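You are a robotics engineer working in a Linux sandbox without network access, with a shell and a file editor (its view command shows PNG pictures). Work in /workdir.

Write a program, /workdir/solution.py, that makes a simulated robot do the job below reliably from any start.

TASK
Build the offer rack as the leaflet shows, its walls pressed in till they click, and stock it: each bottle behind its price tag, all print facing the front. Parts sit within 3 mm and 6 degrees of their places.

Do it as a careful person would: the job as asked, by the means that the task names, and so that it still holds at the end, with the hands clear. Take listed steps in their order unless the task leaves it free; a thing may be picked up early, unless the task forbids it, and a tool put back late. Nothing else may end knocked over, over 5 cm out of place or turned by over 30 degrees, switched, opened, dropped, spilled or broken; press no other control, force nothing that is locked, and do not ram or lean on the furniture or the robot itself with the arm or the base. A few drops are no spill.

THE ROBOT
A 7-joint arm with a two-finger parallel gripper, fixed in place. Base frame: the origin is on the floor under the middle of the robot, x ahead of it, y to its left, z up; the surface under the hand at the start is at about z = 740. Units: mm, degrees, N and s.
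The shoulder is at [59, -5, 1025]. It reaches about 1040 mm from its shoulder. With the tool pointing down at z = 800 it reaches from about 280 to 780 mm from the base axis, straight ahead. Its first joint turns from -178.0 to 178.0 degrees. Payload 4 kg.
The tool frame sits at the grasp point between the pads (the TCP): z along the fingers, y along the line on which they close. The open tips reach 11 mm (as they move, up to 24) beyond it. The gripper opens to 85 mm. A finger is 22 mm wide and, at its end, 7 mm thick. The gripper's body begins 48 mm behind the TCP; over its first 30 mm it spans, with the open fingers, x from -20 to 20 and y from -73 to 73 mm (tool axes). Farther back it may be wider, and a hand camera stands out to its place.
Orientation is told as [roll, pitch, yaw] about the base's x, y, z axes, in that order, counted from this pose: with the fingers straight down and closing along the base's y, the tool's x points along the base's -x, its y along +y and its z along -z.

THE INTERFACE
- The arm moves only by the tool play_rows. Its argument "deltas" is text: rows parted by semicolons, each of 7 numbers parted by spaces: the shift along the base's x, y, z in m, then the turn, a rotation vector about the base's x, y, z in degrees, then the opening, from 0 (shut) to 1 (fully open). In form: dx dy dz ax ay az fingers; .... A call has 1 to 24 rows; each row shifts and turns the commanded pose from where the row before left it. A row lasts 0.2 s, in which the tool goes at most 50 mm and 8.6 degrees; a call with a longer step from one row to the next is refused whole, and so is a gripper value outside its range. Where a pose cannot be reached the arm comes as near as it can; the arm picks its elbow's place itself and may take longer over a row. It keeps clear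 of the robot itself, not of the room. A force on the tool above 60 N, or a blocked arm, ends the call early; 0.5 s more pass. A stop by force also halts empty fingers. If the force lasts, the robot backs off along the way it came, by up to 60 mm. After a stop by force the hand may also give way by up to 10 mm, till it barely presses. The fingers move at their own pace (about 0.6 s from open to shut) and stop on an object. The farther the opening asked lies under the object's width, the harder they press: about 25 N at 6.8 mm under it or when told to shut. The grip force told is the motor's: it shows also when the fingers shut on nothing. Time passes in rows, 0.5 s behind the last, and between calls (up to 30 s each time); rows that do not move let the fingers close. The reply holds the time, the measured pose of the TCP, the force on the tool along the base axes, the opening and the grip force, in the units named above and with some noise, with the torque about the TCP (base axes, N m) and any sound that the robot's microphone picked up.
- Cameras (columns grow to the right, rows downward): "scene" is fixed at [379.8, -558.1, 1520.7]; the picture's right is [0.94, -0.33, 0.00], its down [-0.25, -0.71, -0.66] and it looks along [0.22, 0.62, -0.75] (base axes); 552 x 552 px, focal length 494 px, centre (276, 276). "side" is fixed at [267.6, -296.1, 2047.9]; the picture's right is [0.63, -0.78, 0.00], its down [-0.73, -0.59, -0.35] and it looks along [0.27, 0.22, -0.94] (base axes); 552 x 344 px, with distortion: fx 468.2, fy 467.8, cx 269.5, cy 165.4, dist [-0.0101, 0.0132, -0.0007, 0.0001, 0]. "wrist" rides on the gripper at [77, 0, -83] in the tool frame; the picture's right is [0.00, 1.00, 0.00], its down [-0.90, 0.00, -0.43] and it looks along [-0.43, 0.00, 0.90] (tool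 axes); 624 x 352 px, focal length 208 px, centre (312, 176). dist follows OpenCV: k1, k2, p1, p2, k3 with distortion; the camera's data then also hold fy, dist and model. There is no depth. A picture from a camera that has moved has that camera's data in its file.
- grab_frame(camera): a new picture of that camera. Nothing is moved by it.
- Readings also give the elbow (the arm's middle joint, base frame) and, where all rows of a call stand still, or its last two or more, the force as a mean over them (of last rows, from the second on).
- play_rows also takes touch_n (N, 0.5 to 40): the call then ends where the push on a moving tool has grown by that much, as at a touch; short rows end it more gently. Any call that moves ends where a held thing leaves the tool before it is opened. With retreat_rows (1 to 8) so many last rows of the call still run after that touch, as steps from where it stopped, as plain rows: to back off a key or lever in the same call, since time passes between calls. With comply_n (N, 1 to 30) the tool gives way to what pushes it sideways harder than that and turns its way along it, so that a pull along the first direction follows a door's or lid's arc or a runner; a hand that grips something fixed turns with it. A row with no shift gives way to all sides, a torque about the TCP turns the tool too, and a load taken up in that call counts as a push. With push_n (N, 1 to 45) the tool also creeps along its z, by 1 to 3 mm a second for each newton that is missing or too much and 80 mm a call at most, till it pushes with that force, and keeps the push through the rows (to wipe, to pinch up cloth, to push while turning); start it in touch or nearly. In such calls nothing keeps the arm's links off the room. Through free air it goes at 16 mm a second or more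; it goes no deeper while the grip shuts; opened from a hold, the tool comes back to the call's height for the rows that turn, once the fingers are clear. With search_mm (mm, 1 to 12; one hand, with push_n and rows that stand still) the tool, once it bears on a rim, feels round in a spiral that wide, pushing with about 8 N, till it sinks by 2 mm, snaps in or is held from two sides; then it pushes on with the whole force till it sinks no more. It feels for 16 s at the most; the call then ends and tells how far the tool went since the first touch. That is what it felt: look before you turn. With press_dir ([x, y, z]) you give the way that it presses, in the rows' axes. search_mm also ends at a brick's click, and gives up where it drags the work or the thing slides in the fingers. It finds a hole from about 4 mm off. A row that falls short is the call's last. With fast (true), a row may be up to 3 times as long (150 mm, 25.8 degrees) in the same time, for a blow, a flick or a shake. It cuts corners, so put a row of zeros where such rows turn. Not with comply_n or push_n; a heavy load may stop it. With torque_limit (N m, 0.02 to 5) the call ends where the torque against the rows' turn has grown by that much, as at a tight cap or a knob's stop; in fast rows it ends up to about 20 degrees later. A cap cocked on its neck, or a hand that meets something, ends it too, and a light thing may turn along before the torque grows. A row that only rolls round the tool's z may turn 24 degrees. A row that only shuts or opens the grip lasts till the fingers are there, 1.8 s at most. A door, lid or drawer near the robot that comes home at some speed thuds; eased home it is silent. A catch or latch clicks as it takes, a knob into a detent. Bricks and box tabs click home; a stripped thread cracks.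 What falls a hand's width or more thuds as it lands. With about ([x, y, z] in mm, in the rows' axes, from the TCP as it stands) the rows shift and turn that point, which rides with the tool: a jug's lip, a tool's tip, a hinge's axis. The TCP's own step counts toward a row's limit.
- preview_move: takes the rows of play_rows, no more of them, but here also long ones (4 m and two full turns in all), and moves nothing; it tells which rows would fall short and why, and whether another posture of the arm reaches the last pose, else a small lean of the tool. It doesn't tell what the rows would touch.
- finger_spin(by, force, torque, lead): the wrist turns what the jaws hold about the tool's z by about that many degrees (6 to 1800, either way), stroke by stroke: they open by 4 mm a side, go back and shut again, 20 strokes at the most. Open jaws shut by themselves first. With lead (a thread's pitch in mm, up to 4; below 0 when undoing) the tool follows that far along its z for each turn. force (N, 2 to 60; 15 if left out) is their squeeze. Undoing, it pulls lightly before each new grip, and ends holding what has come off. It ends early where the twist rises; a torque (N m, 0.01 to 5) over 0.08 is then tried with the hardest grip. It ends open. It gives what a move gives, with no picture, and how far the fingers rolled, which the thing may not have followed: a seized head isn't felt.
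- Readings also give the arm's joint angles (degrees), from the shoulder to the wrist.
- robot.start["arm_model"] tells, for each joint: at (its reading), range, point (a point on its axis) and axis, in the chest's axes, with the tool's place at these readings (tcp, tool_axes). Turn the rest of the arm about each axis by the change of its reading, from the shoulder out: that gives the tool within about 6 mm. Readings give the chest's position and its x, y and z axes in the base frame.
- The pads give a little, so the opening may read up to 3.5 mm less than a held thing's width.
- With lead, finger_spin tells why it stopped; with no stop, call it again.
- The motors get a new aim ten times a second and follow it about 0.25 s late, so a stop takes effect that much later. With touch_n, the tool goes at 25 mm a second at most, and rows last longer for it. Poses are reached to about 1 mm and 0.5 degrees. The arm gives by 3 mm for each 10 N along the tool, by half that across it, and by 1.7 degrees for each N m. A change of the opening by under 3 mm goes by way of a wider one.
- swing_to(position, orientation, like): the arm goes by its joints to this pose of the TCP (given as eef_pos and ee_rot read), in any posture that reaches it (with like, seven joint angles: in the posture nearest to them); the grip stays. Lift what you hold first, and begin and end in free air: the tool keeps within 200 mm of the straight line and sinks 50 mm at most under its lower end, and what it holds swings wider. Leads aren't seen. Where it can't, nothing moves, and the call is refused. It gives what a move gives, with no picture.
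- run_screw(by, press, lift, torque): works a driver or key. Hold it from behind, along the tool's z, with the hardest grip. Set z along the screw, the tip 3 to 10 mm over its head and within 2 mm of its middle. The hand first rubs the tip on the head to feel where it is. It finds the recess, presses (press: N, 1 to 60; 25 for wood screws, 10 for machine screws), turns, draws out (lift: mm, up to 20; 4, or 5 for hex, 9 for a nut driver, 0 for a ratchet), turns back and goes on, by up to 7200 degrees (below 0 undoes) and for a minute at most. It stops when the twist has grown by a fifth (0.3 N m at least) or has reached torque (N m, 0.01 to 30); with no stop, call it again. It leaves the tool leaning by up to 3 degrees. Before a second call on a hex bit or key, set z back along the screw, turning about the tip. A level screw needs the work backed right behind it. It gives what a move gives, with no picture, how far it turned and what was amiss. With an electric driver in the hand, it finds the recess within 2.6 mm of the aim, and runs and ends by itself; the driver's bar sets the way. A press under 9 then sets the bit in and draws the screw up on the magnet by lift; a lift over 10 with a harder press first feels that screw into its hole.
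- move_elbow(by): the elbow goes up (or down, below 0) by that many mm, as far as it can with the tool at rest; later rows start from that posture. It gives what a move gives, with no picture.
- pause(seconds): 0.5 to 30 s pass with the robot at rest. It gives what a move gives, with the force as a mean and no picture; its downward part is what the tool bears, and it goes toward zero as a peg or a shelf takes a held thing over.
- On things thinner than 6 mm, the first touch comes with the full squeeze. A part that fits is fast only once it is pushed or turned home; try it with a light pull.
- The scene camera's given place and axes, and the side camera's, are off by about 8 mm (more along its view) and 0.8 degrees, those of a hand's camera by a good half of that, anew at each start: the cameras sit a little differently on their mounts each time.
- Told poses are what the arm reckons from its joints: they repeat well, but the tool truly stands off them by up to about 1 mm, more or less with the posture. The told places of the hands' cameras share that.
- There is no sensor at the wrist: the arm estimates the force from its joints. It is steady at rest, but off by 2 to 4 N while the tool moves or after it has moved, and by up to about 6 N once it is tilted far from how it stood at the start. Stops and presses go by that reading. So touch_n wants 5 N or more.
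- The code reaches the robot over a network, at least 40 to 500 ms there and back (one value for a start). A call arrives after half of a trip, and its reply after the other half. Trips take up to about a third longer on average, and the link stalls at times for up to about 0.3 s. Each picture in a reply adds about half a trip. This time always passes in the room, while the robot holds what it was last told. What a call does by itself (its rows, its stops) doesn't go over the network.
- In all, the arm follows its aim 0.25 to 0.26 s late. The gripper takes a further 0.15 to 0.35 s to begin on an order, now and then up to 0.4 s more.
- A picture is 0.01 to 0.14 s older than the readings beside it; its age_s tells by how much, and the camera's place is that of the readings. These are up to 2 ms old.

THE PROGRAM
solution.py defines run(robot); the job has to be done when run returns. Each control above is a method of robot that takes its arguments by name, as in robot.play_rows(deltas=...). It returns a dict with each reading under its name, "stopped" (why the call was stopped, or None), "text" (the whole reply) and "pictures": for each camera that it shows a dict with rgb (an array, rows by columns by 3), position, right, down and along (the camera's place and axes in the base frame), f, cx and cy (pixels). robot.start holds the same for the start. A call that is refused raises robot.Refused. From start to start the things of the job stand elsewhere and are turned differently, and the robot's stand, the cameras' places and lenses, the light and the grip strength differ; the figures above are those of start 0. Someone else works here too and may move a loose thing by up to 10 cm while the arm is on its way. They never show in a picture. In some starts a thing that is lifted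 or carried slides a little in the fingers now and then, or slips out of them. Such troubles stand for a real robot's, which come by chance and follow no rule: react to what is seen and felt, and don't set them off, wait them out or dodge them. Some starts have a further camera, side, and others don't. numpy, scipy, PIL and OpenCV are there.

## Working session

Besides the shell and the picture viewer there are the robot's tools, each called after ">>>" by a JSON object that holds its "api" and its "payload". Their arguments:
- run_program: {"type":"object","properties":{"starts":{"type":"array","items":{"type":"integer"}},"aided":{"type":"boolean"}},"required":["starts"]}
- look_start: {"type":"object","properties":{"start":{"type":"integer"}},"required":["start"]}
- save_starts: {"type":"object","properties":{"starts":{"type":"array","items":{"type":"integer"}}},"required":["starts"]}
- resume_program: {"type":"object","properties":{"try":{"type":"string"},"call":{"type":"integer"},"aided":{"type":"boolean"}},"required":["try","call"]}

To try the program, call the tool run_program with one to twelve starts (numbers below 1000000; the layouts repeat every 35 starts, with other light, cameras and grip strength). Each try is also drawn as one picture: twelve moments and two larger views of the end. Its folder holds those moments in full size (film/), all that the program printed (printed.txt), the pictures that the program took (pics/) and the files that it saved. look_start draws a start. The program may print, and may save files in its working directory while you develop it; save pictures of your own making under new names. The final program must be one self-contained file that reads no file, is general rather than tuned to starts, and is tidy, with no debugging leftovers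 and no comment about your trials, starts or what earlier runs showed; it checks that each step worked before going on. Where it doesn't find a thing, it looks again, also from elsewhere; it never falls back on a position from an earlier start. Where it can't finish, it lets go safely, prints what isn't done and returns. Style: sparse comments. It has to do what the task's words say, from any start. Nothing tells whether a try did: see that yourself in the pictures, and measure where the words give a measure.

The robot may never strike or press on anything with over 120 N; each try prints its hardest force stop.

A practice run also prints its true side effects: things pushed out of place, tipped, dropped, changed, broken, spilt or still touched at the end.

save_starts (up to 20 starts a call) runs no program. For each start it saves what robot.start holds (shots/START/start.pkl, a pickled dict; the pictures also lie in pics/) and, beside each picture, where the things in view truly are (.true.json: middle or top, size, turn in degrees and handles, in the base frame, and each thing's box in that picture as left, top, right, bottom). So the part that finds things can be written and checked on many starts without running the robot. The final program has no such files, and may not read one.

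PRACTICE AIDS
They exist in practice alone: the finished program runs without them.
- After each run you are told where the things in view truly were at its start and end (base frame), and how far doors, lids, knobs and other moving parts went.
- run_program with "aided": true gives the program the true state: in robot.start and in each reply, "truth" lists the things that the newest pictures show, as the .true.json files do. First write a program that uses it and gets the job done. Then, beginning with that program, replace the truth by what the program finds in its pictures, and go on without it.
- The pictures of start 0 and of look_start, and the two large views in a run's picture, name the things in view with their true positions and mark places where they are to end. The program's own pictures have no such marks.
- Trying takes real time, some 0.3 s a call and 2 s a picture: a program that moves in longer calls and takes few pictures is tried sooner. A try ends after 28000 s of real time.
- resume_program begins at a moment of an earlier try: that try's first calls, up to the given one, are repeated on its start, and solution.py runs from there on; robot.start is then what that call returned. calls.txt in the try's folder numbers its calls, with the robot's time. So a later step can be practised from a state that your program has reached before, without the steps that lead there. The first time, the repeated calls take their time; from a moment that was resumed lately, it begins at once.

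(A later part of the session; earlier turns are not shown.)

>>> {"api": "run_program", "payload": {"starts": [315,318,321,324,327,330,333,336,339,342], "aided": true}}

```text
start 315: the program ran to its end; ended at 3096 s after 1204 calls; force stops 0; side effects: none; picture: runs/029_start315/film.png
truly, at the start (base frame, mm): rack plinth middle [504.0, 32.0, 751.0], turned -100.0 degrees; brown price tag middle [475.0, -294.0, 758.0], turned -92.0 degrees; small iron bottle middle [536.0, -152.0, 782.0], turned -85.0 degrees; small iron bottle middle [732.0, -123.0, 782.0], turned -99.0 degrees; purple price tag middle [445.0, -139.0, 758.0], turned -102.0 degrees; small lutein bottle middle [607.0, -264.0, 782.0], turned -117.0 degrees; small lutein bottle middle [623.0, -190.0, 782.0], turned 179.0 degrees; grey divider middle [508.0, 182.0, 768.0], turned -88.0 degrees; grey divider middle [523.0, 255.0, 768.0], turned -67.0 degrees; grey divider middle [601.0, 365.0, 768.0], turned -91.0 degrees; blue front fence middle [654.0, 200.0, 762.0], turned -99.0 degrees; red header board middle [762.0, 233.0, 834.0], turned -75.0 degrees; short post middle [534.0, -440.0, 784.0], turned -90.0 degrees; brass bearing middle [444.0, -440.0, 745.0], turned 90.0 degrees; long post middle [619.0, -440.0, 809.0], turned -90.0 degrees; orange turntable middle [479.0, -575.0, 759.0], turned -90.0 degrees
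truly, at the end (base frame, mm): rack plinth middle [500.0, 32.0, 751.0], turned -100.0 degrees; brown price tag middle [437.0, 73.0, 770.0], turned -100.0 degrees; small iron bottle middle [485.0, 66.0, 805.0], turned -99.0 degrees; small iron bottle middle [540.0, 58.0, 805.0], turned -98.0 degrees; purple price tag middle [427.0, 15.0, 770.0], turned -100.0 degrees; small lutein bottle middle [528.0, -3.0, 805.0], turned -100.0 degrees; small lutein bottle middle [475.0, 6.0, 805.0], turned -100.0 degrees; grey divider middle [497.0, -27.0, 780.0], turned 80.0 degrees; grey divider middle [507.0, 31.0, 786.0], turned 80.0 degrees; grey divider middle [517.0, 89.0, 780.0], turned -100.0 degrees; blue front fence middle [452.0, 40.0, 774.0], turned 80.0 degrees; red header board middle [562.0, 22.0, 846.0], turned -100.0 degrees
the front fence slipped out of the fingers
the divider slipped out of the fingers
the fingers missed the divider
the divider slipped out of the fingers
the iron price tag slipped out of the fingers
the iron bottle slipped out of the fingers
the iron bottle slipped out of the fingers
the lutein bottle slipped out of the fingers
the lutein bottle did not go into its place
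The rack is built and stocked.
offs 0.1/0 0.3/0 3.1/2 1.9/1 1.0/0 0.9/0 walls 6.0 real 3350 cpu 420 pics 238

start 318: the program ran to its end; ended at 1046 s after 383 calls; force stops 0; side effects: rack divider on the floor; picture: runs/029_start318/film.png
truly, at the start (base frame, mm): rack plinth middle [567.0, 252.0, 751.0], turned 6.0 degrees; brown price tag middle [436.0, -60.0, 758.0], turned -92.0 degrees; small iron bottle middle [509.0, 106.0, 782.0], turned -43.0 degrees; small iron bottle middle [750.0, 2.0, 782.0], turned -107.0 degrees; purple price tag middle [412.0, 179.0, 758.0], turned -69.0 degrees; small lutein bottle middle [638.0, -64.0, 782.0], turned -150.0 degrees; small lutein bottle middle [544.0, 18.0, 782.0], turned -71.0 degrees; grey divider middle [526.0, 385.0, 768.0], turned -72.0 degrees; grey divider middle [516.0, 449.0, 768.0], turned -107.0 degrees; grey divider middle [509.0, 540.0, 768.0], turned -57.0 degrees; blue front fence middle [634.0, 492.0, 762.0], turned -53.0 degrees; red header board middle [734.0, 361.0, 834.0], turned -87.0 degrees; short post middle [534.0, -240.0, 784.0], turned -90.0 degrees; brass bearing middle [444.0, -240.0, 745.0], turned 90.0 degrees; long post middle [619.0, -240.0, 809.0], turned -90.0 degrees; orange turntable middle [479.0, -375.0, 759.0], turned -90.0 degrees
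truly, at the end (base frame, mm): rack plinth middle [568.0, 252.0, 751.0], turned 6.0 degrees; brown price tag middle [436.0, -60.0, 758.0], turned -92.0 degrees; small iron bottle middle [509.0, 106.0, 782.0], turned -43.0 degrees; small iron bottle middle [750.0, 2.0, 782.0], turned -107.0 degrees; purple price tag middle [412.0, 179.0, 758.0], turned -69.0 degrees; small lutein bottle middle [638.0, -64.0, 782.0], turned -150.0 degrees; small lutein bottle middle [544.0, 18.0, 782.0], turned -71.0 degrees; grey divider middle [508.0, 253.0, 780.0], turned 6.0 degrees; grey divider middle [322.0, 148.0, 4.0], turned 38.0 degrees; grey divider middle [567.0, 259.0, 780.0], turned 6.0 degrees; blue front fence middle [573.0, 204.0, 774.0], turned 7.0 degrees; red header board middle [561.0, 315.0, 846.0], turned 6.0 degrees
the front fence slipped out of the fingers
the divider did not go into its place
the divider slipped out of the fingers
the divider slipped out of the fingers
no divider was found
no divider was found
no divider was found
no divider was found
Not in place: divider, iron price tag, lutein price tag, iron bottle, iron bottle, lutein bottle, lutein bottle
offs 264.3/-98 193.1/-75 180.5/-49 129.5/-49 276.8/-77 225.7/-77 walls 59.3 real 1349 cpu 231 pics 107

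start 321: the program ran to its end; ended at 1805 s after 729 calls; force stops 0; side effects: none; picture: runs/029_start321/film.png
truly, at the start (base frame, mm): rack plinth middle [635.0, 285.0, 751.0], turned -129.0 degrees; brown price tag middle [464.0, 141.0, 758.0], turned -88.0 degrees; small iron bottle middle [584.0, 114.0, 782.0], turned -146.0 degrees; small iron bottle middle [731.0, -1.0, 782.0], turned -127.0 degrees; purple price tag middle [496.0, 59.0, 758.0], turned -119.0 degrees; small lutein bottle middle [597.0, -32.0, 782.0], turned -5.0 degrees; small lutein bottle middle [662.0, 124.0, 782.0], turned -91.0 degrees; grey divider middle [525.0, 436.0, 768.0], turned -84.0 degrees; grey divider middle [495.0, 494.0, 768.0], turned -61.0 degrees; grey divider middle [549.0, 546.0, 768.0], turned -90.0 degrees; blue front fence middle [598.0, 614.0, 762.0], turned 159.0 degrees; red header board middle [664.0, 478.0, 834.0], turned -60.0 degrees; short post middle [584.0, -190.0, 784.0], turned -90.0 degrees; brass bearing middle [494.0, -190.0, 745.0], turned 90.0 degrees; long post middle [669.0, -190.0, 809.0], turned -90.0 degrees; orange turntable middle [529.0, -325.0, 759.0], turned -90.0 degrees
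truly, at the end (base frame, mm): rack plinth middle [635.0, 285.0, 751.0], turned -130.0 degrees; brown price tag middle [600.0, 351.0, 770.0], turned -130.0 degrees; small iron bottle middle [638.0, 320.0, 805.0], turned -130.0 degrees; small iron bottle middle [680.0, 286.0, 805.0], turned -129.0 degrees; purple price tag middle [563.0, 306.0, 770.0], turned -130.0 degrees; small lutein bottle middle [600.0, 274.0, 805.0], turned -130.0 degrees; small lutein bottle middle [644.0, 240.0, 805.0], turned -128.0 degrees; grey divider middle [641.0, 280.0, 780.0], turned 50.0 degrees; grey divider middle [603.0, 234.0, 780.0], turned 50.0 degrees; grey divider middle [678.0, 325.0, 780.0], turned -129.0 degrees; blue front fence middle [598.0, 315.0, 774.0], turned -129.0 degrees; red header board middle [683.0, 245.0, 846.0], turned -129.0 degrees
the divider slipped out of the fingers
the divider slipped out of the fingers
no clear way was found
the iron price tag slipped out of the fingers
the lutein price tag slipped out of the fingers
The rack is built and stocked.
offs 1.4/0 0.9/0 0.9/1 1.1/0 1.6/2 1.5/0 walls 1.0 real 2071 cpu 255 pics 154

start 324: the program ran to its end; ended at 1705 s after 713 calls; force stops 0; side effects: none; picture: runs/029_start324/film.png
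truly, at the start (base frame, mm): rack plinth middle [590.0, 250.0, 751.0], turned -2.0 degrees; brown price tag middle [510.0, -81.0, 758.0], turned -123.0 degrees; small iron bottle middle [454.0, 165.0, 782.0], turned -87.0 degrees; small iron bottle middle [618.0, -20.0, 782.0], turned -147.0 degrees; purple price tag middle [365.0, 201.0, 758.0], turned 93.0 degrees; small lutein bottle middle [491.0, 40.0, 782.0], turned 81.0 degrees; small lutein bottle middle [658.0, 70.0, 782.0], turned 125.0 degrees; grey divider middle [414.0, 394.0, 768.0], turned -103.0 degrees; grey divider middle [435.0, 454.0, 768.0], turned -96.0 degrees; grey divider middle [433.0, 501.0, 768.0], turned -81.0 degrees; blue front fence middle [618.0, 513.0, 762.0], turned 90.0 degrees; red header board middle [726.0, 367.0, 834.0], turned -76.0 degrees; long post middle [569.0, -240.0, 809.0], turned -90.0 degrees; short post middle [484.0, -240.0, 784.0], turned -90.0 degrees; brass bearing middle [394.0, -240.0, 745.0], turned 90.0 degrees; round offer sign middle [664.0, -240.0, 762.0], turned -90.0 degrees
truly, at the end (base frame, mm): rack plinth middle [591.0, 250.0, 751.0], turned -2.0 degrees; brown price tag middle [558.0, 182.0, 770.0], turned -2.0 degrees; small iron bottle middle [560.0, 232.0, 805.0], turned -2.0 degrees; small iron bottle middle [563.0, 287.0, 805.0], turned -2.0 degrees; purple price tag middle [617.0, 180.0, 770.0], turned -2.0 degrees; small lutein bottle middle [622.0, 283.0, 805.0], turned -3.0 degrees; small lutein bottle middle [620.0, 230.0, 805.0], turned -1.0 degrees; grey divider middle [591.0, 258.0, 780.0], turned 178.0 degrees; grey divider middle [532.0, 260.0, 780.0], turned 177.0 degrees; grey divider middle [650.0, 255.0, 780.0],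 turned 178.0 degrees; blue front fence middle [589.0, 202.0, 774.0], turned 178.0 degrees; red header board middle [593.0, 313.0, 846.0], turned -2.0 degrees
the divider slipped out of the fingers
the divider is not where it was
the arm fell short of its pose
the divider slipped out of the fingers
the iron price tag slipped out of the fingers
the lutein bottle slipped out of the fingers
The rack is built and stocked.
offs 1.1/0 1.1/0 1.6/0 1.1/0 0.7/-1 0.7/1 walls 0.6 real 2003 cpu 257 pics 151

start 327: the program ran to its end; ended at 1238 s after 474 calls; force stops 0; side effects: none; picture: runs/029_start327/film.png
truly, at the start (base frame, mm): rack plinth middle [553.0, 242.0, 751.0], turned -51.0 degrees; brown price tag middle [371.0, -52.0, 758.0], turned 12.0 degrees; small iron bottle middle [481.0, 80.0, 782.0], turned -60.0 degrees; small iron bottle middle [624.0, -53.0, 782.0], turned -128.0 degrees; purple price tag middle [408.0, 31.0, 758.0], turned -90.0 degrees; small lutein bottle middle [479.0, -7.0, 782.0], turned 16.0 degrees; small lutein bottle middle [566.0, 48.0, 782.0], turned -80.0 degrees; grey divider middle [416.0, 396.0, 768.0], turned -103.0 degrees; grey divider middle [383.0, 455.0, 768.0], turned -104.0 degrees; grey divider middle [454.0, 558.0, 768.0], turned -104.0 degrees; blue front fence middle [511.0, 445.0, 762.0], turned -84.0 degrees; red header board middle [651.0, 436.0, 834.0], turned -114.0 degrees
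truly, at the end (base frame, mm): rack plinth middle [553.0, 242.0, 751.0], turned -51.0 degrees; brown price tag middle [481.0, 221.0, 770.0], turned -50.0 degrees; small iron bottle middle [520.0, 253.0, 805.0], turned -50.0 degrees; small iron bottle middle [562.0, 287.0, 805.0], turned -50.0 degrees; purple price tag middle [518.0, 175.0, 770.0], turned -51.0 degrees; small lutein bottle middle [598.0, 241.0, 805.0], turned -50.0 degrees; small lutein bottle middle [557.0, 206.0, 805.0], turned -50.0 degrees; grey divider middle [596.0, 201.0, 780.0], turned 130.0 degrees; grey divider middle [521.0, 292.0, 780.0], turned -51.0 degrees; grey divider middle [559.0, 247.0, 780.0], turned 129.0 degrees; blue front fence middle [516.0, 212.0, 774.0], turned 129.0 degrees; red header board middle [602.0, 282.0, 846.0], turned -51.0 degrees
the divider slipped out of the fingers
the divider slipped out of the fingers
The rack is built and stocked.
offs 0.5/1 0.6/0 1.0/1 0.9/1 0.7/1 1.1/1 walls 0.9 real 1334 cpu 141 pics 101

start 330: the program ran to its end; ended at 2165 s after 859 calls; force stops 0; side effects: none; picture: runs/029_start330/film.png
truly, at the start (base frame, mm): rack plinth middle [586.0, 304.0, 751.0], turned 10.0 degrees; brown price tag middle [484.0, -20.0, 758.0], turned -115.0 degrees; small iron bottle middle [575.0, 122.0, 782.0], turned -51.0 degrees; small iron bottle middle [725.0, -10.0, 782.0], turned 4.0 degrees; purple price tag middle [510.0, 109.0, 758.0], turned -70.0 degrees; small lutein bottle middle [579.0, 38.0, 782.0], turned 41.0 degrees; small lutein bottle middle [669.0, 144.0, 782.0], turned -2.0 degrees; grey divider middle [591.0, 450.0, 768.0], turned -106.0 degrees; grey divider middle [579.0, 499.0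, 768.0], turned -93.0 degrees; grey divider middle [558.0, 600.0, 768.0], turned -116.0 degrees; blue front fence middle [751.0, 183.0, 762.0], turned 117.0 degrees; red header board middle [824.0, 429.0, 834.0], turned -100.0 degrees
truly, at the end (base frame, mm): rack plinth middle [586.0, 305.0, 751.0], turned 10.0 degrees; brown price tag middle [569.0, 232.0, 770.0], turned 10.0 degrees; small iron bottle middle [560.0, 281.0, 805.0], turned 11.0 degrees; small iron bottle middle [552.0, 333.0, 805.0], turned 6.0 degrees; purple price tag middle [627.0, 241.0, 770.0], turned 10.0 degrees; small lutein bottle middle [610.0, 344.0, 805.0], turned 10.0 degrees; small lutein bottle middle [620.0, 291.0, 805.0], turned 9.0 degrees; grey divider middle [643.0, 322.0, 780.0], turned 10.0 degrees; grey divider middle [585.0, 312.0, 780.0], turned 10.0 degrees; grey divider middle [527.0, 302.0, 780.0], turned 10.0 degrees; blue front fence middle [594.0, 258.0, 774.0], turned 10.0 degrees; red header board middle [576.0, 367.0, 846.0], turned 10.0 degrees
the divider slipped out of the fingers
the divider slipped out of the fingers
the iron bottle slipped out of the fingers
the iron bottle is not where it was
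the iron bottle slipped out of the fingers
the lutein bottle did not go into its place
The rack is built and stocked.
offs 0.3/0 1.0/0 1.4/-4 0.7/1 1.1/0 1.6/-1 walls 1.2 real 2368 cpu 246 pics 175

start 333: the program ran to its end; ended at 1694 s after 674 calls; force stops 0; side effects: none; picture: runs/029_start333/film.png
truly, at the start (base frame, mm): rack plinth middle [642.0, 239.0, 751.0], turned -122.0 degrees; brown price tag middle [490.0, 14.0, 758.0], turned -81.0 degrees; small iron bottle middle [606.0, 66.0, 782.0], turned -69.0 degrees; small iron bottle middle [690.0, -23.0, 782.0], turned -127.0 degrees; purple price tag middle [459.0, 184.0, 758.0], turned 133.0 degrees; small lutein bottle middle [608.0, -73.0, 782.0], turned -104.0 degrees; small lutein bottle middle [686.0, 82.0, 782.0], turned -82.0 degrees; grey divider middle [561.0, 389.0, 768.0], turned -82.0 degrees; grey divider middle [583.0, 462.0, 768.0], turned -72.0 degrees; grey divider middle [638.0, 569.0, 768.0], turned -97.0 degrees; blue front fence middle [438.0, 452.0, 762.0], turned 78.0 degrees; red header board middle [696.0, 454.0, 834.0], turned -62.0 degrees
truly, at the end (base frame, mm): rack plinth middle [642.0, 239.0, 751.0], turned -122.0 degrees; brown price tag middle [599.0, 300.0, 770.0], turned -122.0 degrees; small iron bottle middle [641.0, 273.0, 805.0], turned -121.0 degrees; small iron bottle middle [687.0, 245.0, 805.0], turned -121.0 degrees; purple price tag middle [568.0, 250.0, 770.0], turned -122.0 degrees; small lutein bottle middle [656.0, 195.0, 805.0], turned -123.0 degrees; small lutein bottle middle [609.0, 223.0, 805.0], turned -121.0 degrees; grey divider middle [649.0, 235.0, 780.0], turned -122.0 degrees; grey divider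 middle [680.0, 285.0, 780.0], turned -122.0 degrees; grey divider middle [618.0, 185.0, 780.0], turned -122.0 degrees; blue front fence middle [602.0, 264.0, 774.0], turned -122.0 degrees; red header board middle [696.0, 206.0, 846.0], turned -122.0 degrees
the divider slipped out of the fingers
the iron price tag slipped out of the fingers
the iron price tag slipped out of the fingers
the lutein bottle slipped out of the fingers
the lutein bottle is not where it was
The rack is built and stocked.
offs 0.7/0 0.7/0 0.9/1 1.4/1 0.9/-1 1.6/1 walls 0.9 real 1724 cpu 168 pics 147

start 336: the program ran to its end; ended at 2288 s after 921 calls; force stops 0; side effects: none; picture: runs/029_start336/film.png
truly, at the start (base frame, mm): rack plinth middle [497.0, 224.0, 751.0], turned -13.0 degrees; brown price tag middle [462.0, -41.0, 758.0], turned -104.0 degrees; small iron bottle middle [663.0, 176.0, 782.0], turned -153.0 degrees; small iron bottle middle [748.0, 43.0, 782.0], turned 15.0 degrees; purple price tag middle [421.0, 25.0, 758.0], turned -88.0 degrees; small lutein bottle middle [536.0, 9.0, 782.0], turned -87.0 degrees; small lutein bottle middle [609.0, 77.0, 782.0], turned -90.0 degrees; grey divider middle [484.0, 405.0, 768.0], turned -81.0 degrees; grey divider middle [480.0, 357.0, 768.0], turned -94.0 degrees; grey divider middle [483.0, 471.0, 768.0], turned -113.0 degrees; blue front fence middle [656.0, 316.0, 762.0], turned 91.0 degrees; red header board middle [705.0, 367.0, 834.0], turned -97.0 degrees; short post middle [534.0, -240.0, 784.0], turned -90.0 degrees; long post middle [619.0, -240.0, 809.0], turned -90.0 degrees; brass bearing middle [444.0, -240.0, 745.0], turned 90.0 degrees; orange turntable middle [479.0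, -375.0, 759.0], turned -90.0 degrees
truly, at the end (base frame, mm): rack plinth middle [497.0, 224.0, 751.0], turned -13.0 degrees; brown price tag middle [453.0, 163.0, 770.0], turned -13.0 degrees; small iron bottle middle [476.0, 265.0, 805.0], turned -12.0 degrees; small iron bottle middle [465.0, 212.0, 805.0], turned -12.0 degrees; purple price tag middle [511.0, 150.0, 770.0], turned -13.0 degrees; small lutein bottle middle [537.0, -84.0, 782.0], turned 140.0 degrees; small lutein bottle middle [534.0, 251.0, 805.0], turned -12.0 degrees; grey divider middle [499.0, 231.0, 780.0], turned -12.0 degrees; grey divider middle [557.0, 218.0, 780.0], turned -13.0 degrees; grey divider middle [441.0, 244.0, 780.0], turned -13.0 degrees; blue front fence middle [487.0, 177.0, 774.0], turned -13.0 degrees; red header board middle [511.0, 285.0, 846.0], turned -13.0 degrees
the front fence slipped out of the fingers
the divider slipped out of the fingers
the divider slipped out of the fingers
the divider slipped out of the fingers
the lutein bottle slipped out of the fingers
the lutein bottle is not where it was
Not in place: lutein bottle
offs 0.4/0 0.8/0 0.9/1 1.3/1 0.7/1 54.1/1 walls 0.9 real 2538 cpu 281 pics 199

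start 339: the program ran to its end; ended at 2350 s after 788 calls; force stops 0; side effects: none; picture: runs/029_start339/film.png
truly, at the start (base frame, mm): rack plinth middle [559.0, 349.0, 751.0], turned 21.0 degrees; brown price tag middle [479.0, 24.0, 758.0], turned -61.0 degrees; small iron bottle middle [516.0, 159.0, 782.0], turned -69.0 degrees; small iron bottle middle [765.0, 185.0, 782.0], turned -40.0 degrees; purple price tag middle [582.0, 185.0, 758.0], turned -84.0 degrees; small lutein bottle middle [560.0, 41.0, 782.0], turned -99.0 degrees; small lutein bottle middle [659.0, 141.0, 782.0], turned -100.0 degrees; grey divider middle [431.0, 484.0, 768.0], turned -93.0 degrees; grey divider middle [474.0, 527.0, 768.0], turned -91.0 degrees; grey divider middle [431.0, 582.0, 768.0], turned -92.0 degrees; blue front fence middle [738.0, 601.0, 762.0], turned 174.0 degrees; red header board middle [727.0, 500.0, 834.0], turned -70.0 degrees
truly, at the end (base frame, mm): rack plinth middle [359.0, 394.0, 750.0], turned 27.0 degrees; brown price tag middle [351.0, 322.0, 775.0], turned 29.0 degrees; small iron bottle middle [516.0, 159.0, 782.0], turned -69.0 degrees; small iron bottle middle [765.0, 185.0, 782.0], turned -40.0 degrees; purple price tag middle [620.0, 22.0, 758.0], turned -140.0 degrees; small lutein bottle middle [560.0, 41.0, 782.0], turned -99.0 degrees; small lutein bottle middle [659.0, 141.0, 782.0], turned -100.0 degrees; grey divider middle [301.0, 374.0, 773.0], turned 27.0 degrees; grey divider middle [406.0, 428.0, 783.0], turned 27.0 degrees; grey divider middle [353.0, 401.0, 778.0], turned 27.0 degrees; blue front fence middle [379.0, 352.0, 775.0], turned -153.0 degrees; red header board middle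 [322.0, 451.0, 842.0], turned 27.0 degrees; short post middle [534.0, -140.0, 784.0], turned -90.0 degrees; brass bearing middle [444.0, -140.0, 745.0], turned 90.0 degrees; long post middle [619.0, -140.0, 809.0], turned -90.0 degrees
the divider slipped out of the fingers
the divider is not where it was
the divider is not where it was
the plinth was not found
the divider is not where it was
the divider is not where it was
the divider is not where it was
the iron price tag slipped out of the fingers
the iron price tag is not where it was
the iron price tag is not where it was
the iron price tag cannot be reached
the iron price tag cannot be reached
the iron price tag cannot be reached
the iron price tag cannot be reached
the iron price tag cannot be reached
the iron price tag cannot be reached
the iron price tag cannot be reached
the iron price tag cannot be reached
the iron price tag cannot be reached
the iron price tag cannot be reached
Not in place: iron price tag, lutein price tag, iron bottle, iron bottle, lutein bottle, lutein bottle
offs 14.8/2 382.4/-167 322.1/-96 269.4/-96 415.3/-127 364.2/-127 walls 8.7 real 2571 cpu 444 pics 241

start 342: the program ran to its end; ended at 1392 s after 557 calls; force stops 0; side effects: none; picture: runs/029_start342/film.png
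truly, at the start (base frame, mm): rack plinth middle [396.0, 179.0, 751.0], turned -30.0 degrees; brown price tag middle [409.0, -61.0, 758.0], turned -66.0 degrees; small iron bottle middle [391.0, 21.0, 782.0], turned -76.0 degrees; small iron bottle middle [572.0, -56.0, 782.0], turned -122.0 degrees; purple price tag middle [314.0, -19.0, 758.0], turned 88.0 degrees; small lutein bottle middle [481.0, -66.0, 782.0], turned -139.0 degrees; small lutein bottle middle [556.0, 25.0, 782.0], turned -163.0 degrees; grey divider middle [460.0, 339.0, 768.0], turned -79.0 degrees; grey divider middle [329.0, 382.0, 768.0], turned -80.0 degrees; grey divider middle [489.0, 452.0, 768.0], turned -123.0 degrees; blue front fence middle [539.0, 164.0, 762.0], turned -90.0 degrees; red header board middle [598.0, 414.0, 834.0], turned -72.0 degrees; long post middle [519.0, -290.0, 809.0], turned -90.0 degrees; short post middle [434.0, -290.0, 784.0], turned -90.0 degrees; leaflet middle [729.0, 105.0, 873.0], turned -93.0 degrees; round offer sign middle [614.0, -290.0, 762.0], turned -90.0 degrees
truly, at the end (base frame, mm): rack plinth middle [396.0, 178.0, 751.0], turned -30.0 degrees; brown price tag middle [336.0, 133.0, 770.0], turned -30.0 degrees; small iron bottle middle [387.0, 224.0, 805.0], turned -29.0 degrees; small iron bottle middle [143.0, -160.0, 70.0], turned 129.0 degrees; purple price tag middle [387.0, 104.0, 770.0], turned -30.0 degrees; small lutein bottle middle [481.0, -66.0, 782.0], turned -139.0 degrees; small lutein bottle middle [556.0, 25.0, 782.0], turned -163.0 degrees; grey divider middle [399.0, 185.0, 780.0], turned 150.0 degrees; grey divider middle [348.0, 214.0, 780.0], turned 150.0 degrees; grey divider middle [451.0, 156.0, 780.0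], turned 150.0 degrees; blue front fence middle [372.0, 137.0, 774.0], turned -29.0 degrees; red header board middle [427.0, 233.0, 846.0], turned -30.0 degrees; leaflet middle [729.0, 105.0, 873.0], turned -93.0 degrees
the divider slipped out of the fingers
the iron price tag slipped out of the fingers
the iron bottle slipped out of the fingers
no iron bottle was found
no iron bottle was found
no iron bottle was found
no iron bottle was found
Not in place: iron bottle, lutein bottle, lutein bottle
offs 0.2/0 0.7/0 1.6/1 54.9/1 206.2/-133 189.8/-133 walls 1.0 real 1695 cpu 232 pics 131
```

```bash
cd /workdir; grep -v "rack is built" /tmp/fake_new.txt | cut -c1-200; grep -n "" runs/029_start339/log.txt | sed -n '/DROP div/,$p' | grep -v "PIC\|views_from\|leaflet\|bottle at\|price tag at" | cut -c1-210 | head -100
```

```text
0 seated 11 t 818 pics 78 bad 0 risk 1852 cpu 62 []
1 seated 11 t 842 pics 78 bad 0 risk 1057 cpu 189 ['header pick 7']
2 seated 11 t 787 pics 78 bad 0 risk 1303 cpu 83 ['header pick 5', 'lutein pick 9']
3 seated 11 t 735 pics 78 bad 0 risk 1327 cpu 114 []
4 seated 11 t 805 pics 78 bad 0 risk 1556 cpu 162 ['SWING lutein 1098']
5 seated 11 t 815 pics 78 bad 0 risk 945 cpu 152 []
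6 seated 11 t 846 pics 81 bad 0 risk 1369 cpu 107 ['front  pick 5', 'stand lutein']
7 seated 11 t 866 pics 80 bad 1 risk 1533 cpu 221 ['SWING iron b 1098', 'SWING lutein 1059']
8 seated 11 t 752 pics 78 bad 0 risk 1514 cpu 109 []
9 seated 11 t 691 pics 78 bad 0 risk 1045 cpu 77 []
10 seated 11 t 852 pics 78 bad 0 risk 1960 cpu 86 ['SWING iron b 1098']
11 seated 11 t 753 pics 78 bad 0 risk 1434 cpu 107 []
12 seated 11 t 782 pics 78 bad 0 risk 1009 cpu 93 ['lutein pick 6']
13 seated 11 t 771 pics 78 bad 0 risk 1215 cpu 91 []
14 seated 11 t 753 pics 78 bad 0 risk 938 cpu 72 ['iron p pick 6']
15 seated 11 t 828 pics 78 bad 0 risk 1596 cpu 83 ['header pick 9', 'lutein pick 9']
16 seated 11 t 772 pics 78 bad 0 risk 756 cpu 52 []
17 seated 11 t 793 pics 78 bad 0 risk 1110 cpu 62 ['lutein pick 8']
18 seated 11 t 762 pics 78 bad 0 risk 1005 cpu 66 []
19 seated 11 t 888 pics 80 bad 0 risk 2232 cpu 82 ['SWING iron b 1059']
20 seated 11 t 752 pics 78 bad 0 risk 822 cpu 48 []
21 seated 11 t 806 pics 78 bad 0 risk 2075 cpu 101 ['divide pick 5']
22 seated 11 t 794 pics 78 bad 0 risk 1386 cpu 71 ['SWING iron b 1097']
23 seated 11 t 856 pics 78 bad 0 risk 1059 cpu 77 ['SWING lutein 983']
24 seated 11 t 853 pics 81 bad 0 risk 1623 cpu 77 ['header pick 5', 'front  pick 5', 'iron p pick 5', 'SWING iron p 986', 'stand lutein']
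25 seated 11 t 750 pics 78 bad 0 risk 963 cpu 51 []
26 seated 11 t 725 pics 78 bad 0 risk 833 cpu 48 []
27 seated 11 t 860 pics 78 bad 0 risk 1741 cpu 79 []
28 seated 11 t 880 pics 86 bad 0 risk 1769 cpu 94 ['header pick 5', 'stand iron b', 'stand lutein']
29 seated 11 t 810 pics 78 bad 0 risk 2024 cpu 71 ['SWING divide 1053', 'SWING lutein 984']
30 seated 11 t 702 pics 78 bad 0 risk 1071 cpu 56 ['iron b pick 5', 'SWING lutein 1022']
31 seated 11 t 782 pics 78 bad 0 risk 1133 cpu 60 []
32 seated 11 t 835 pics 81 bad 0 risk 1956 cpu 59 ['stand lutein']
33 seated 11 t 712 pics 78 bad 0 risk 2427 cpu 59 []
34 seated 11 t 812 pics 78 bad 0 risk 930 cpu 55 []
224:# DROP divider row 14 of 23 over [8, 9, 10, 11, 12, 13, 14, 15, 16, 17, 18, 19, 20, 21, 22] seated 4
225:170 t477.8 follow<travel<travel<carry_to  [624.1, 343.3, 862.3] [0.0, -7.8, 110.7] F[0.8, 0.0, 0.4] g0.0/20.9 q[37, 58, 27, 50, -31, 77, -84] thud 
226:# MISHAP in advance the divider slipped out of the fingers
227:171 t479.2 follow<withdraw<recover  [623.9, 343.5, 887.1] [0.0, -7.7, 110.7] F[0.2, 2.3, -1.0] g0.0/21.1 q[37, 57, 27, 48, -31, 80, -85]  
241:# found 6 missing [] 
242:#   plinth at [558, 350, 751] e[-1.0, 0.1, 0.0] yaw -0.3 tilt 0/0 
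249:#   divider at [569, 362, 794] e[-1.7, 1.7, -0.6] yaw -7.7 tilt 150/149 askew 
253:186 t540.2 follow<go<travel<travel  [630.5, 256.5, 884.5] [0.0, 0.1, -138.0] F[0.1, 1.4, 0.2] g85.3/0.0 q[24, 51, 0, 57, 0, 72, 18]  
259:# confirm 3 divider at [570, 361, 795] e[-1.5, 1.2, 0.3] yaw -7.9 tilt 150/149 askew
260:# examined 3 divider at [570, 361, 795] e[-1.5, 1.2, 0.3] yaw -7.9 tilt 150/149 askew
261:# ACCEPT 9 0 False off [-7.7, 3.6, 67.4] -11.6 true ([-11.0, -265.5, -22.5], -121, 0)
263:193 t573.8 follow<go<travel<travel  [637.9, 294.1, 847.7] [0.1, -0.1, 140.5] F[-0.7, 0.8, -0.7] g85.3/0.1 q[28, 56, 2, 52, -2, 72, -65]  
265:195 t576.0 follow<go<rise<travel  [637.9, 294.3, 923.9] [0.0, -0.1, 140.5] F[0.5, -0.5, -2.9] g85.3/0.1 q[28, 53, 2, 45, -2, 82, -66]  
267:197 t582.2 follow<go<travel<travel  [455.7, 233.2, 830.1] [0.1, 24.0, 95.4] F[-0.3, 1.1, 0.8] g85.3/0.0 q[44, 44, 2, 88, 19, 64, -138]  
271:199 t588.2 grip<take<perform  [455.9, 233.4, 830.3] [0.1, 23.9, 95.4] F[0.4, 2.3, 1.1] g22.0/0.0 q[44, 44, 2, 88, 19, 64, -138]  
272:200 t590.0 follow<go<rise<travel  [455.6, 233.7, 906.5] [0.0, 23.9, 95.4] F[0.9, 1.3, -1.0] g22.0/0.0 q[44, 38, 2, 84, 18, 74, -134]  
273:201 t592.0 swing<travel<travel<take  [579.8, 201.9, 898.8] [0.1, 24.2, 94.8] F[-0.4, 1.2, -1.4] g22.0/0.0 q[34, 49, 2, 64, 20, 80, -123]  
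274:202 t593.5 follow<go<travel<travel  [579.6, 202.0, 823.2] [-0.1, 24.3, 94.8] F[0.5, 0.6, 0.2] g22.0/0.3 q[34, 54, 3, 68, 20, 70, -126]  
277:204 t595.4 follow<go<take  [579.5, 201.9, 823.6] [-0.1, 24.2, 94.8] F[0.5, 0.8, -0.2] g22.0/0.0 q[34, 54, 3, 69, 20, 70, -126]  
278:205 t597.7 follow<approach<take {'touch_n': 9} [579.1, 202.5, 796.4] [0.0, 24.2, 94.8] F[1.1, 0.8, -0.5] g22.0/0.0 q[35, 56, 4, 69, 20, 68, -127]  
279:206 t599.4 follow<approach<take {'touch_n': 9} [580.4, 201.9, 781.1] [-0.1, 24.2, 94.8] F[-0.1, 0.7, -0.9] g22.0/0.1 q[34, 57, 2, 70, 21, 66, -128]  
280:207 t600.7 grip<take<perform  [580.9, 201.3, 781.4] [-0.1, 24.2, 95.3] F[-1.4, 0.5, -0.6] g9.9/0.0 q[34, 57, 2, 70, 22, 66, -128]  
281:208 t602.2 grip<take<perform  [580.8, 201.3, 781.2] [-0.1, 24.2, 95.3] F[-1.4, 0.0, -0.6] g2.9/21.1 q[34, 57, 2, 70, 22, 66, -128]  
282:# took lutein price tag lean 24 cost 3.7 gap 22 foot False tipped False
283:209 t604.0 follow<withdraw<perform<advance  [580.2, 201.5, 823.0] [-0.1, 24.2, 95.3] F[0.2, 0.3, -2.7] g2.9/20.8 q[34, 54, 2, 69, 21, 70, -126]  
284:210 t610.4 follow<travel<travel<stand  [651.0, 79.3, 872.1] [-1.3, 23.6, 49.9] F[0.5, 1.8, -0.3] g2.9/20.8 q[18, 64, 11, 35, 5, 99, -141]  
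285:211 t613.1 follow<travel<travel<stand  [631.1, 31.3, 822.6] [0.0, 24.0, 40.1] F[-0.3, 1.3, -1.4] g2.9/20.8 q[13, 64, 10, 45, 4, 92, -147]  
286:212 t614.3 follow<go<travel<travel  [631.6, 31.5, 823.2] [0.0, 24.0, 40.1] F[-0.3, 0.2, -1.7] g2.9/21.3 q[13, 64, 10, 45, 4, 92, -147]  
287:213 t616.4 follow<approach<stand {'touch_n': 5} [631.8, 31.8, 803.2] [0.0, 24.0, 40.1] F[-0.3, 0.7, 0.0] g2.9/20.7 q[13, 66, 10, 45, 4, 90, -148]  
288:214 t618.9 follow<approach<stand {'touch_n': 5} [631.4, 31.7, 780.9] [0.0, 24.0, 40.1] F[-0.5, 0.0, -0.3] g2.9/20.9 q[13, 67, 10, 46, 3, 88, -148]  stopped in row 8: touch; the commanded pose now lies on th
289:215 t620.7 grip<let_go<stand  [631.6, 31.7, 780.9] [0.0, 24.0, 40.1] F[0.1, -0.5, -0.9] g15.9/0.0 q[13, 67, 10, 46, 3, 88, -148]  
290:216 t622.4 follow<withdraw<let_go<stand  [631.6, 31.9, 823.3] [0.0, 24.0, 40.1] F[-1.0, 0.5, -0.9] g15.9/0.0 q[13, 64, 11, 44, 3, 92, -147]  
291:217 t624.9 follow<go<rise<travel  [631.4, 31.9, 897.8] [0.0, 24.1, 40.1] F[-0.7, 1.1, 0.5] g15.9/0.0 q[13, 61, 12, 39, 3, 101, -145]  
299:# confirm 3 divider at [570, 361, 796] e[-1.4, 1.1, 0.6] yaw -7.8 tilt 150/149 askew
300:# examined 3 divider at [570, 361, 796] e[-1.4, 1.1, 0.6] yaw -7.8 tilt 150/149 askew
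301:# ACCEPT 9 0 False off [-7.5, 3.6, 67.7] -11.5 true ([-11.0, -265.5, -22.5], -121, 0)
302:225 t656.0 grip<drag<perform  [493.4, 264.7, 885.7] [0.0, 0.0, -49.8] F[0.6, 1.6, 0.8] g0.0/20.7 q[32, 36, 1, 88, -1, 57, 100]  
303:226 t659.0 swing<travel<travel<drag  [570.9, 327.2, 882.1] [-0.4, 21.7, -107.7] F[-2.0, 2.0, -0.1] g0.0/20.5 q[24, 40, 0, 86, -24, 43, 64]  
304:227 t661.9 follow<approach<drag {'touch_n': 5} [570.5, 326.9, 855.0] [-0.3, 21.7, -107.6] F[-1.2, 0.0, 2.0] g0.0/21.3 q[24, 42, -1, 87, -25, 39, 66]  stopped in row 9: touch; the commanded pose now lies on 
305:228 t666.4 follow<drag<perform {'push_n': 8} [682.7, 373.8, 799.9] [-0.2, 21.8, -107.5] F[-2.3, 0.8, 0.8] g0.0/20.7 q[24, 60, 1, 57, -22, 50, 61]  
306:229 t668.1 follow<withdraw<drag  [682.4, 373.9, 842.9] [-0.1, 21.9, -107.5] F[0.5, 1.8, 0.0] g0.0/20.3 q[24, 57, 1, 55, -21, 54, 59]  
307:# dragged divider [111.0, 46.0, 0.0] cost 41 lean 22
308:230 t669.9 follow<go<travel<travel  [754.6, 328.4, 902.1] [15.0, 16.4, -105.0] F[0.5, 1.7, 0.1] g0.0/20.7 q[28, 56, 9, 48, -13, 55, 55]  
312:234 t679.2 follow<go<travel<travel  [644.2, 270.0, 851.8] [16.9, -14.6, -19.5] F[0.2, -0.8, -0.6] g84.7/0.1 q[21, 42, -3, 87, -1, 29, 140]  
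314:236 t681.2 follow<go<rise<travel  [643.7, 269.9, 889.5] [16.9, -14.6, -19.5] F[0.8, 1.1, -0.1] g84.7/0.0 q[21, 39, -4, 85, 0, 34, 139]  
317:# MISHAP in confirm the divider is not where it was
318:# MISHAP in examine the divider is not where it was
319:# MISHAP in advance the divider is not where it was
320:239 t687.8 follow<withdraw<recover  [723.5, 386.5, 950.2] [22.3, 1.1, -62.2] F[0.6, 1.2, 0.0] g84.7/0.1 q[30, 54, 0, 43, 0, 61, 88]  
333:# found 7 missing [] 
334:#   plinth at [558, 350, 751] e[-1.4, -0.2, 0.0] yaw -0.3 tilt 0/0 
341:#   divider at [590, 370, 767] e[-0.8, 0.0, 0.6] yaw -1.0 tilt 95/95 
345:253 t725.9 follow<go<travel<travel  [613.9, 290.4, 876.2] [-0.2, 0.1, -138.2] F[-0.1, -0.5, 0.4] g84.7/0.2 q[27, 51, 0, 58, 0, 71, 14]  
351:# confirm 3 divider at [592, 371, 767] e[0.7, 1.2, 1.1] yaw -2.8 tilt 101/95 askew
352:# examined 3 divider at [592, 371, 767] e[0.7, 1.2, 1.1] yaw -2.8 tilt 101/95 askew
353:# ACCEPT 2 0 False off [-1.0, -11.3, 20.3] 3.5 true ([0.1, 0.3, 0.0], 0, 0)
354:259 t747.1 grip<drag<perform  [588.2, 334.7, 886.6] [0.2, 0.0, -92.9] F[-0.9, 0.9, -0.3] g0.0/20.9 q[33, 51, 1, 57, 0, 72, 55]  
355:260 t748.5 follow<go<rise<travel  [588.1, 335.3, 924.4] [0.2, 0.0, -92.9] F[-0.5, 1.5, -1.4] g0.0/21.1 q[32, 49, 0, 53, 0, 78, 55]  
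356:261 t757.3 swing<travel<travel<drag  [592.7, 342.5, 925.0] [-0.2, -0.1, 113.5] F[0.8, 0.5, 1.1] g0.0/21.0 q[33, 50, 1, 51, -1, 79, -99]  
357:262 t758.8 follow<go<travel<travel  [592.1, 342.4, 849.1] [0.0, -0.1, 113.5] F[-0.1, 1.0, 0.5] g0.0/20.3 q[33, 54, 2, 57, -1, 69, -98]  
358:263 t761.3 follow<approach<drag {'touch_n': 5} [592.4, 342.6, 816.3] [0.0, -0.1, 113.5] F[0.0, 1.5, 0.7] g0.0/20.4 q[33, 56, 2, 59, -2, 65, -98]  
359:264 t763.8 follow<approach<drag {'touch_n': 5} [591.9, 342.3, 793.8] [0.0, 0.0, 113.5] F[0.8, 0.2, 1.6] g0.0/20.8 q[33, 58, 2, 60, -2, 62, -98]  stopped in row 8: touch; the commanded pose now lies on the r
360:265 t769.5 follow<drag<perform {'push_n': 8} [449.3, 279.6, 794.1] [-1.6, -0.3, 113.2] F[10.3, 7.4, 6.5] g0.0/20.8 q[37, 40, 2, 101, -2, 38, -100]  
361:266 t771.5 follow<drag<perform {'push_n': 8} [419.6, 266.6, 794.1] [-1.9, -0.2, 113.2] F[14.3, 6.0, 8.8] g0.0/20.8 q[38, 37, 2, 107, -2, 34, -101]  
362:267 t773.2 follow<withdraw<drag  [409.2, 261.6, 829.5] [-0.1, -0.1, 113.5] F[0.8, 1.3, -1.1] g0.0/20.6 q[39, 33, 3, 106, -2, 41, -101]  
363:# dragged divider [-183.0, -80.0, 0.0] cost 1 lean 0
364:268 t776.6 follow<go<travel<travel  [316.4, 284.7, 888.2] [17.3, 3.7, 114.8] F[0.8, 2.0, 0.7] g0.0/20.9 q[47, 33, 2, 95, -4, 69, -109]  
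370:274 t787.5 follow<go<travel<travel  [336.0, 390.0, 857.3] [-0.1, 0.1, -156.1] F[0.1, 1.0, 0.9] g85.3/0.0 q[54, 35, -1, 96, 1, 49, -31]  
372:# MISHAP in confirm the divider is not where it was
373:# MISHAP in examine the divider is not where it was
374:# MISHAP in advance the divider is not where it was
375:276 t796.3 follow<withdraw<recover  [336.1, 389.8, 882.6] [-0.1, 0.1, -155.5] F[0.6, -0.5, -2.1] g84.7/0.1 q[54, 32, -1, 94, 1, 53, -31]  
388:# found 7 missing ['plinth'] 
389:#   plinth at [558, 350, 751] e[198.1, -43.9, 1.0] yaw -6.3 tilt 0/5 
396:#   divider at [408, 291, 767] e[54.3, -109.6, -10.9] yaw -2.8 tilt 101/5 askew 
413:# found 12 missing ['plinth'] 
414:#   plinth at [558, 350, 751] e[198.1, -43.9, 1.0] yaw -6.3 tilt 0/5 
421:#   divider at [408, 291, 767] e[54.3, -109.6, -10.9] yaw -2.8 tilt 101/5 askew 
424:# MISHAP in recover the plinth was not found
425:303 t864.5 follow<withdraw<recover  [315.3, 245.8, 1065.4] [-0.1, -7.9, -141.9] F[-1.2, 2.0, -0.5] g85.3/0.0 q[41, 12, -3, 90, 0, 86, -6]  
438:# found 7 missing ['plinth'] 
439:#   plinth at [558, 350, 751] e[198.1, -43.9, 1.0] yaw -6.3 tilt 0/5 
446:#   divider at [408, 291, 767] e[54.3, -109.6, -10.9] yaw -2.8 tilt 101/5 askew 
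463:# found 12 missing [] 
464:#   plinth at [358, 395, 751] e[-2.3, 0.8, 1.0] yaw -0.2 tilt 0/5 
471:#   divider at [385, 418, 767] e[3.4, 2.0, -0.4] yaw -76.8 tilt 95/91 
474:330 t960.1 follow<go<travel<travel  [404.0, 338.0, 876.5] [0.0, -0.3, -142.1] F[-0.1, 3.4, -1.4] g85.3/0.1 q[43, 34, -2, 93, 1, 53, -8]  
479:335 t976.2 follow<go<travel<travel  [501.9, 378.3, 855.8] [-0.1, -0.1, -96.8] F[1.5, 0.5, 0.3] g85.3/0.1 q[40, 47, 0, 72, 0, 62, 42]  
481:# confirm 3 divider at [387, 420, 772] e[5.5, 3.8, 5.4] yaw -75.5 tilt 106/91 askew
482:# examined 3 divider at [387, 420, 772] e[5.5, 3.8, 5.4] yaw -75.5 tilt 106/91 askew
483:# ACCEPT 2 0 False off [2.3, -10.7, 28.0] 0.6 true ([1.5, 2.2, -1.0], 0, 5)
484:337 t986.9 grip<drag<perform  [501.9, 378.3, 856.3] [0.0, 0.0, -96.8] F[0.6, 0.7, 0.5] g0.0/19.1 q[40, 46, 0, 72, 0, 62, 42]  
485:338 t988.3 follow<go<rise<travel  [501.2, 378.2, 895.6] [0.0, 0.0, -96.8] F[-1.2, 0.0, -1.2] g0.0/19.6 q[40, 44, -1, 69, 0, 67, 42]  
486:339 t994.1 swing<travel<travel<drag  [396.3, 416.2, 890.7] [0.0, -22.0, 161.0] F[-2.4, 0.9, -0.5] g0.0/19.5 q[40, 46, 0, 70, -19, 76, -52]  
487:340 t995.5 follow<go<travel<travel  [395.9, 417.0, 852.6] [0.0, -22.1, 161.0] F[-0.4, 0.9, 1.0] g0.0/19.2 q[40, 49, 0, 72, -20, 72, -51]  
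488:341 t998.2 follow<approach<drag {'touch_n': 5} [395.9, 417.0, 819.4] [0.0, -22.0, 161.0] F[-3.0, 1.7, 0.6] g0.0/19.8 q[40, 51, 0, 74, -20, 68, -50]  
489:342 t1001.1 follow<approach<drag {'touch_n': 5} [396.3, 416.7, 795.2] [0.0, -22.0, 161.0] F[-0.8, 1.6, 1.8] g0.0/19.3 q[40, 53, -1, 75, -20, 65, -48]  stopped in row 9: touch; the commanded pose now lies on
490:343 t1005.6 follow<drag<perform {'push_n': 8} [512.7, 430.8, 766.6] [-0.1, -22.4, 161.2] F[-8.3, 0.1, 10.8] g0.0/19.4 q[35, 70, 1, 42, -19, 82, -49]  
491:344 t1007.3 follow<withdraw<drag  [515.0, 429.5, 802.6] [0.2, -21.9, 161.1] F[-0.7, 1.4, -1.2] g0.0/19.1 q[35, 67, 1, 40, -18, 86, -50]  
492:# dragged divider [119.0, 12.0, 0.0] cost 0 lean 22
```

```bash
cd /workdir; ls; wc -l src/*.py; ls runs | tail -30
```

```text
build.sh
build_exp.sh
build_res.sh
build_true.sh
dev
lib_dev.py
pics
runs
shots
solution.py
src
src_old
src_old10
src_old11
src_old2
src_old3
src_old4
src_old5
src_old6
src_old7
src_old8
src_old9
start0
   143 src/a_geometry.py
   294 src/b_shapes.py
   107 src/c_kin.py
   135 src/d1_view.py
   275 src/d2_fit.py
   419 src/d3_world.py
   576 src/e_plan.py
   168 src/f_arm.py
   359 src/g_job.py
  2476 total
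023_start307
023_start308
023_start309
023_start310
023_start311
024_start301
024_start307
025_start301
026_start246
026_start249
026_start251
026_start254
026_start256
026_start259
026_start262
026_start266
026_start270
026_start277
027_start256
028_start256
029_start315
029_start318
029_start321
029_start324
029_start327
029_start330
029_start333
029_start336
029_start339
029_start342
```

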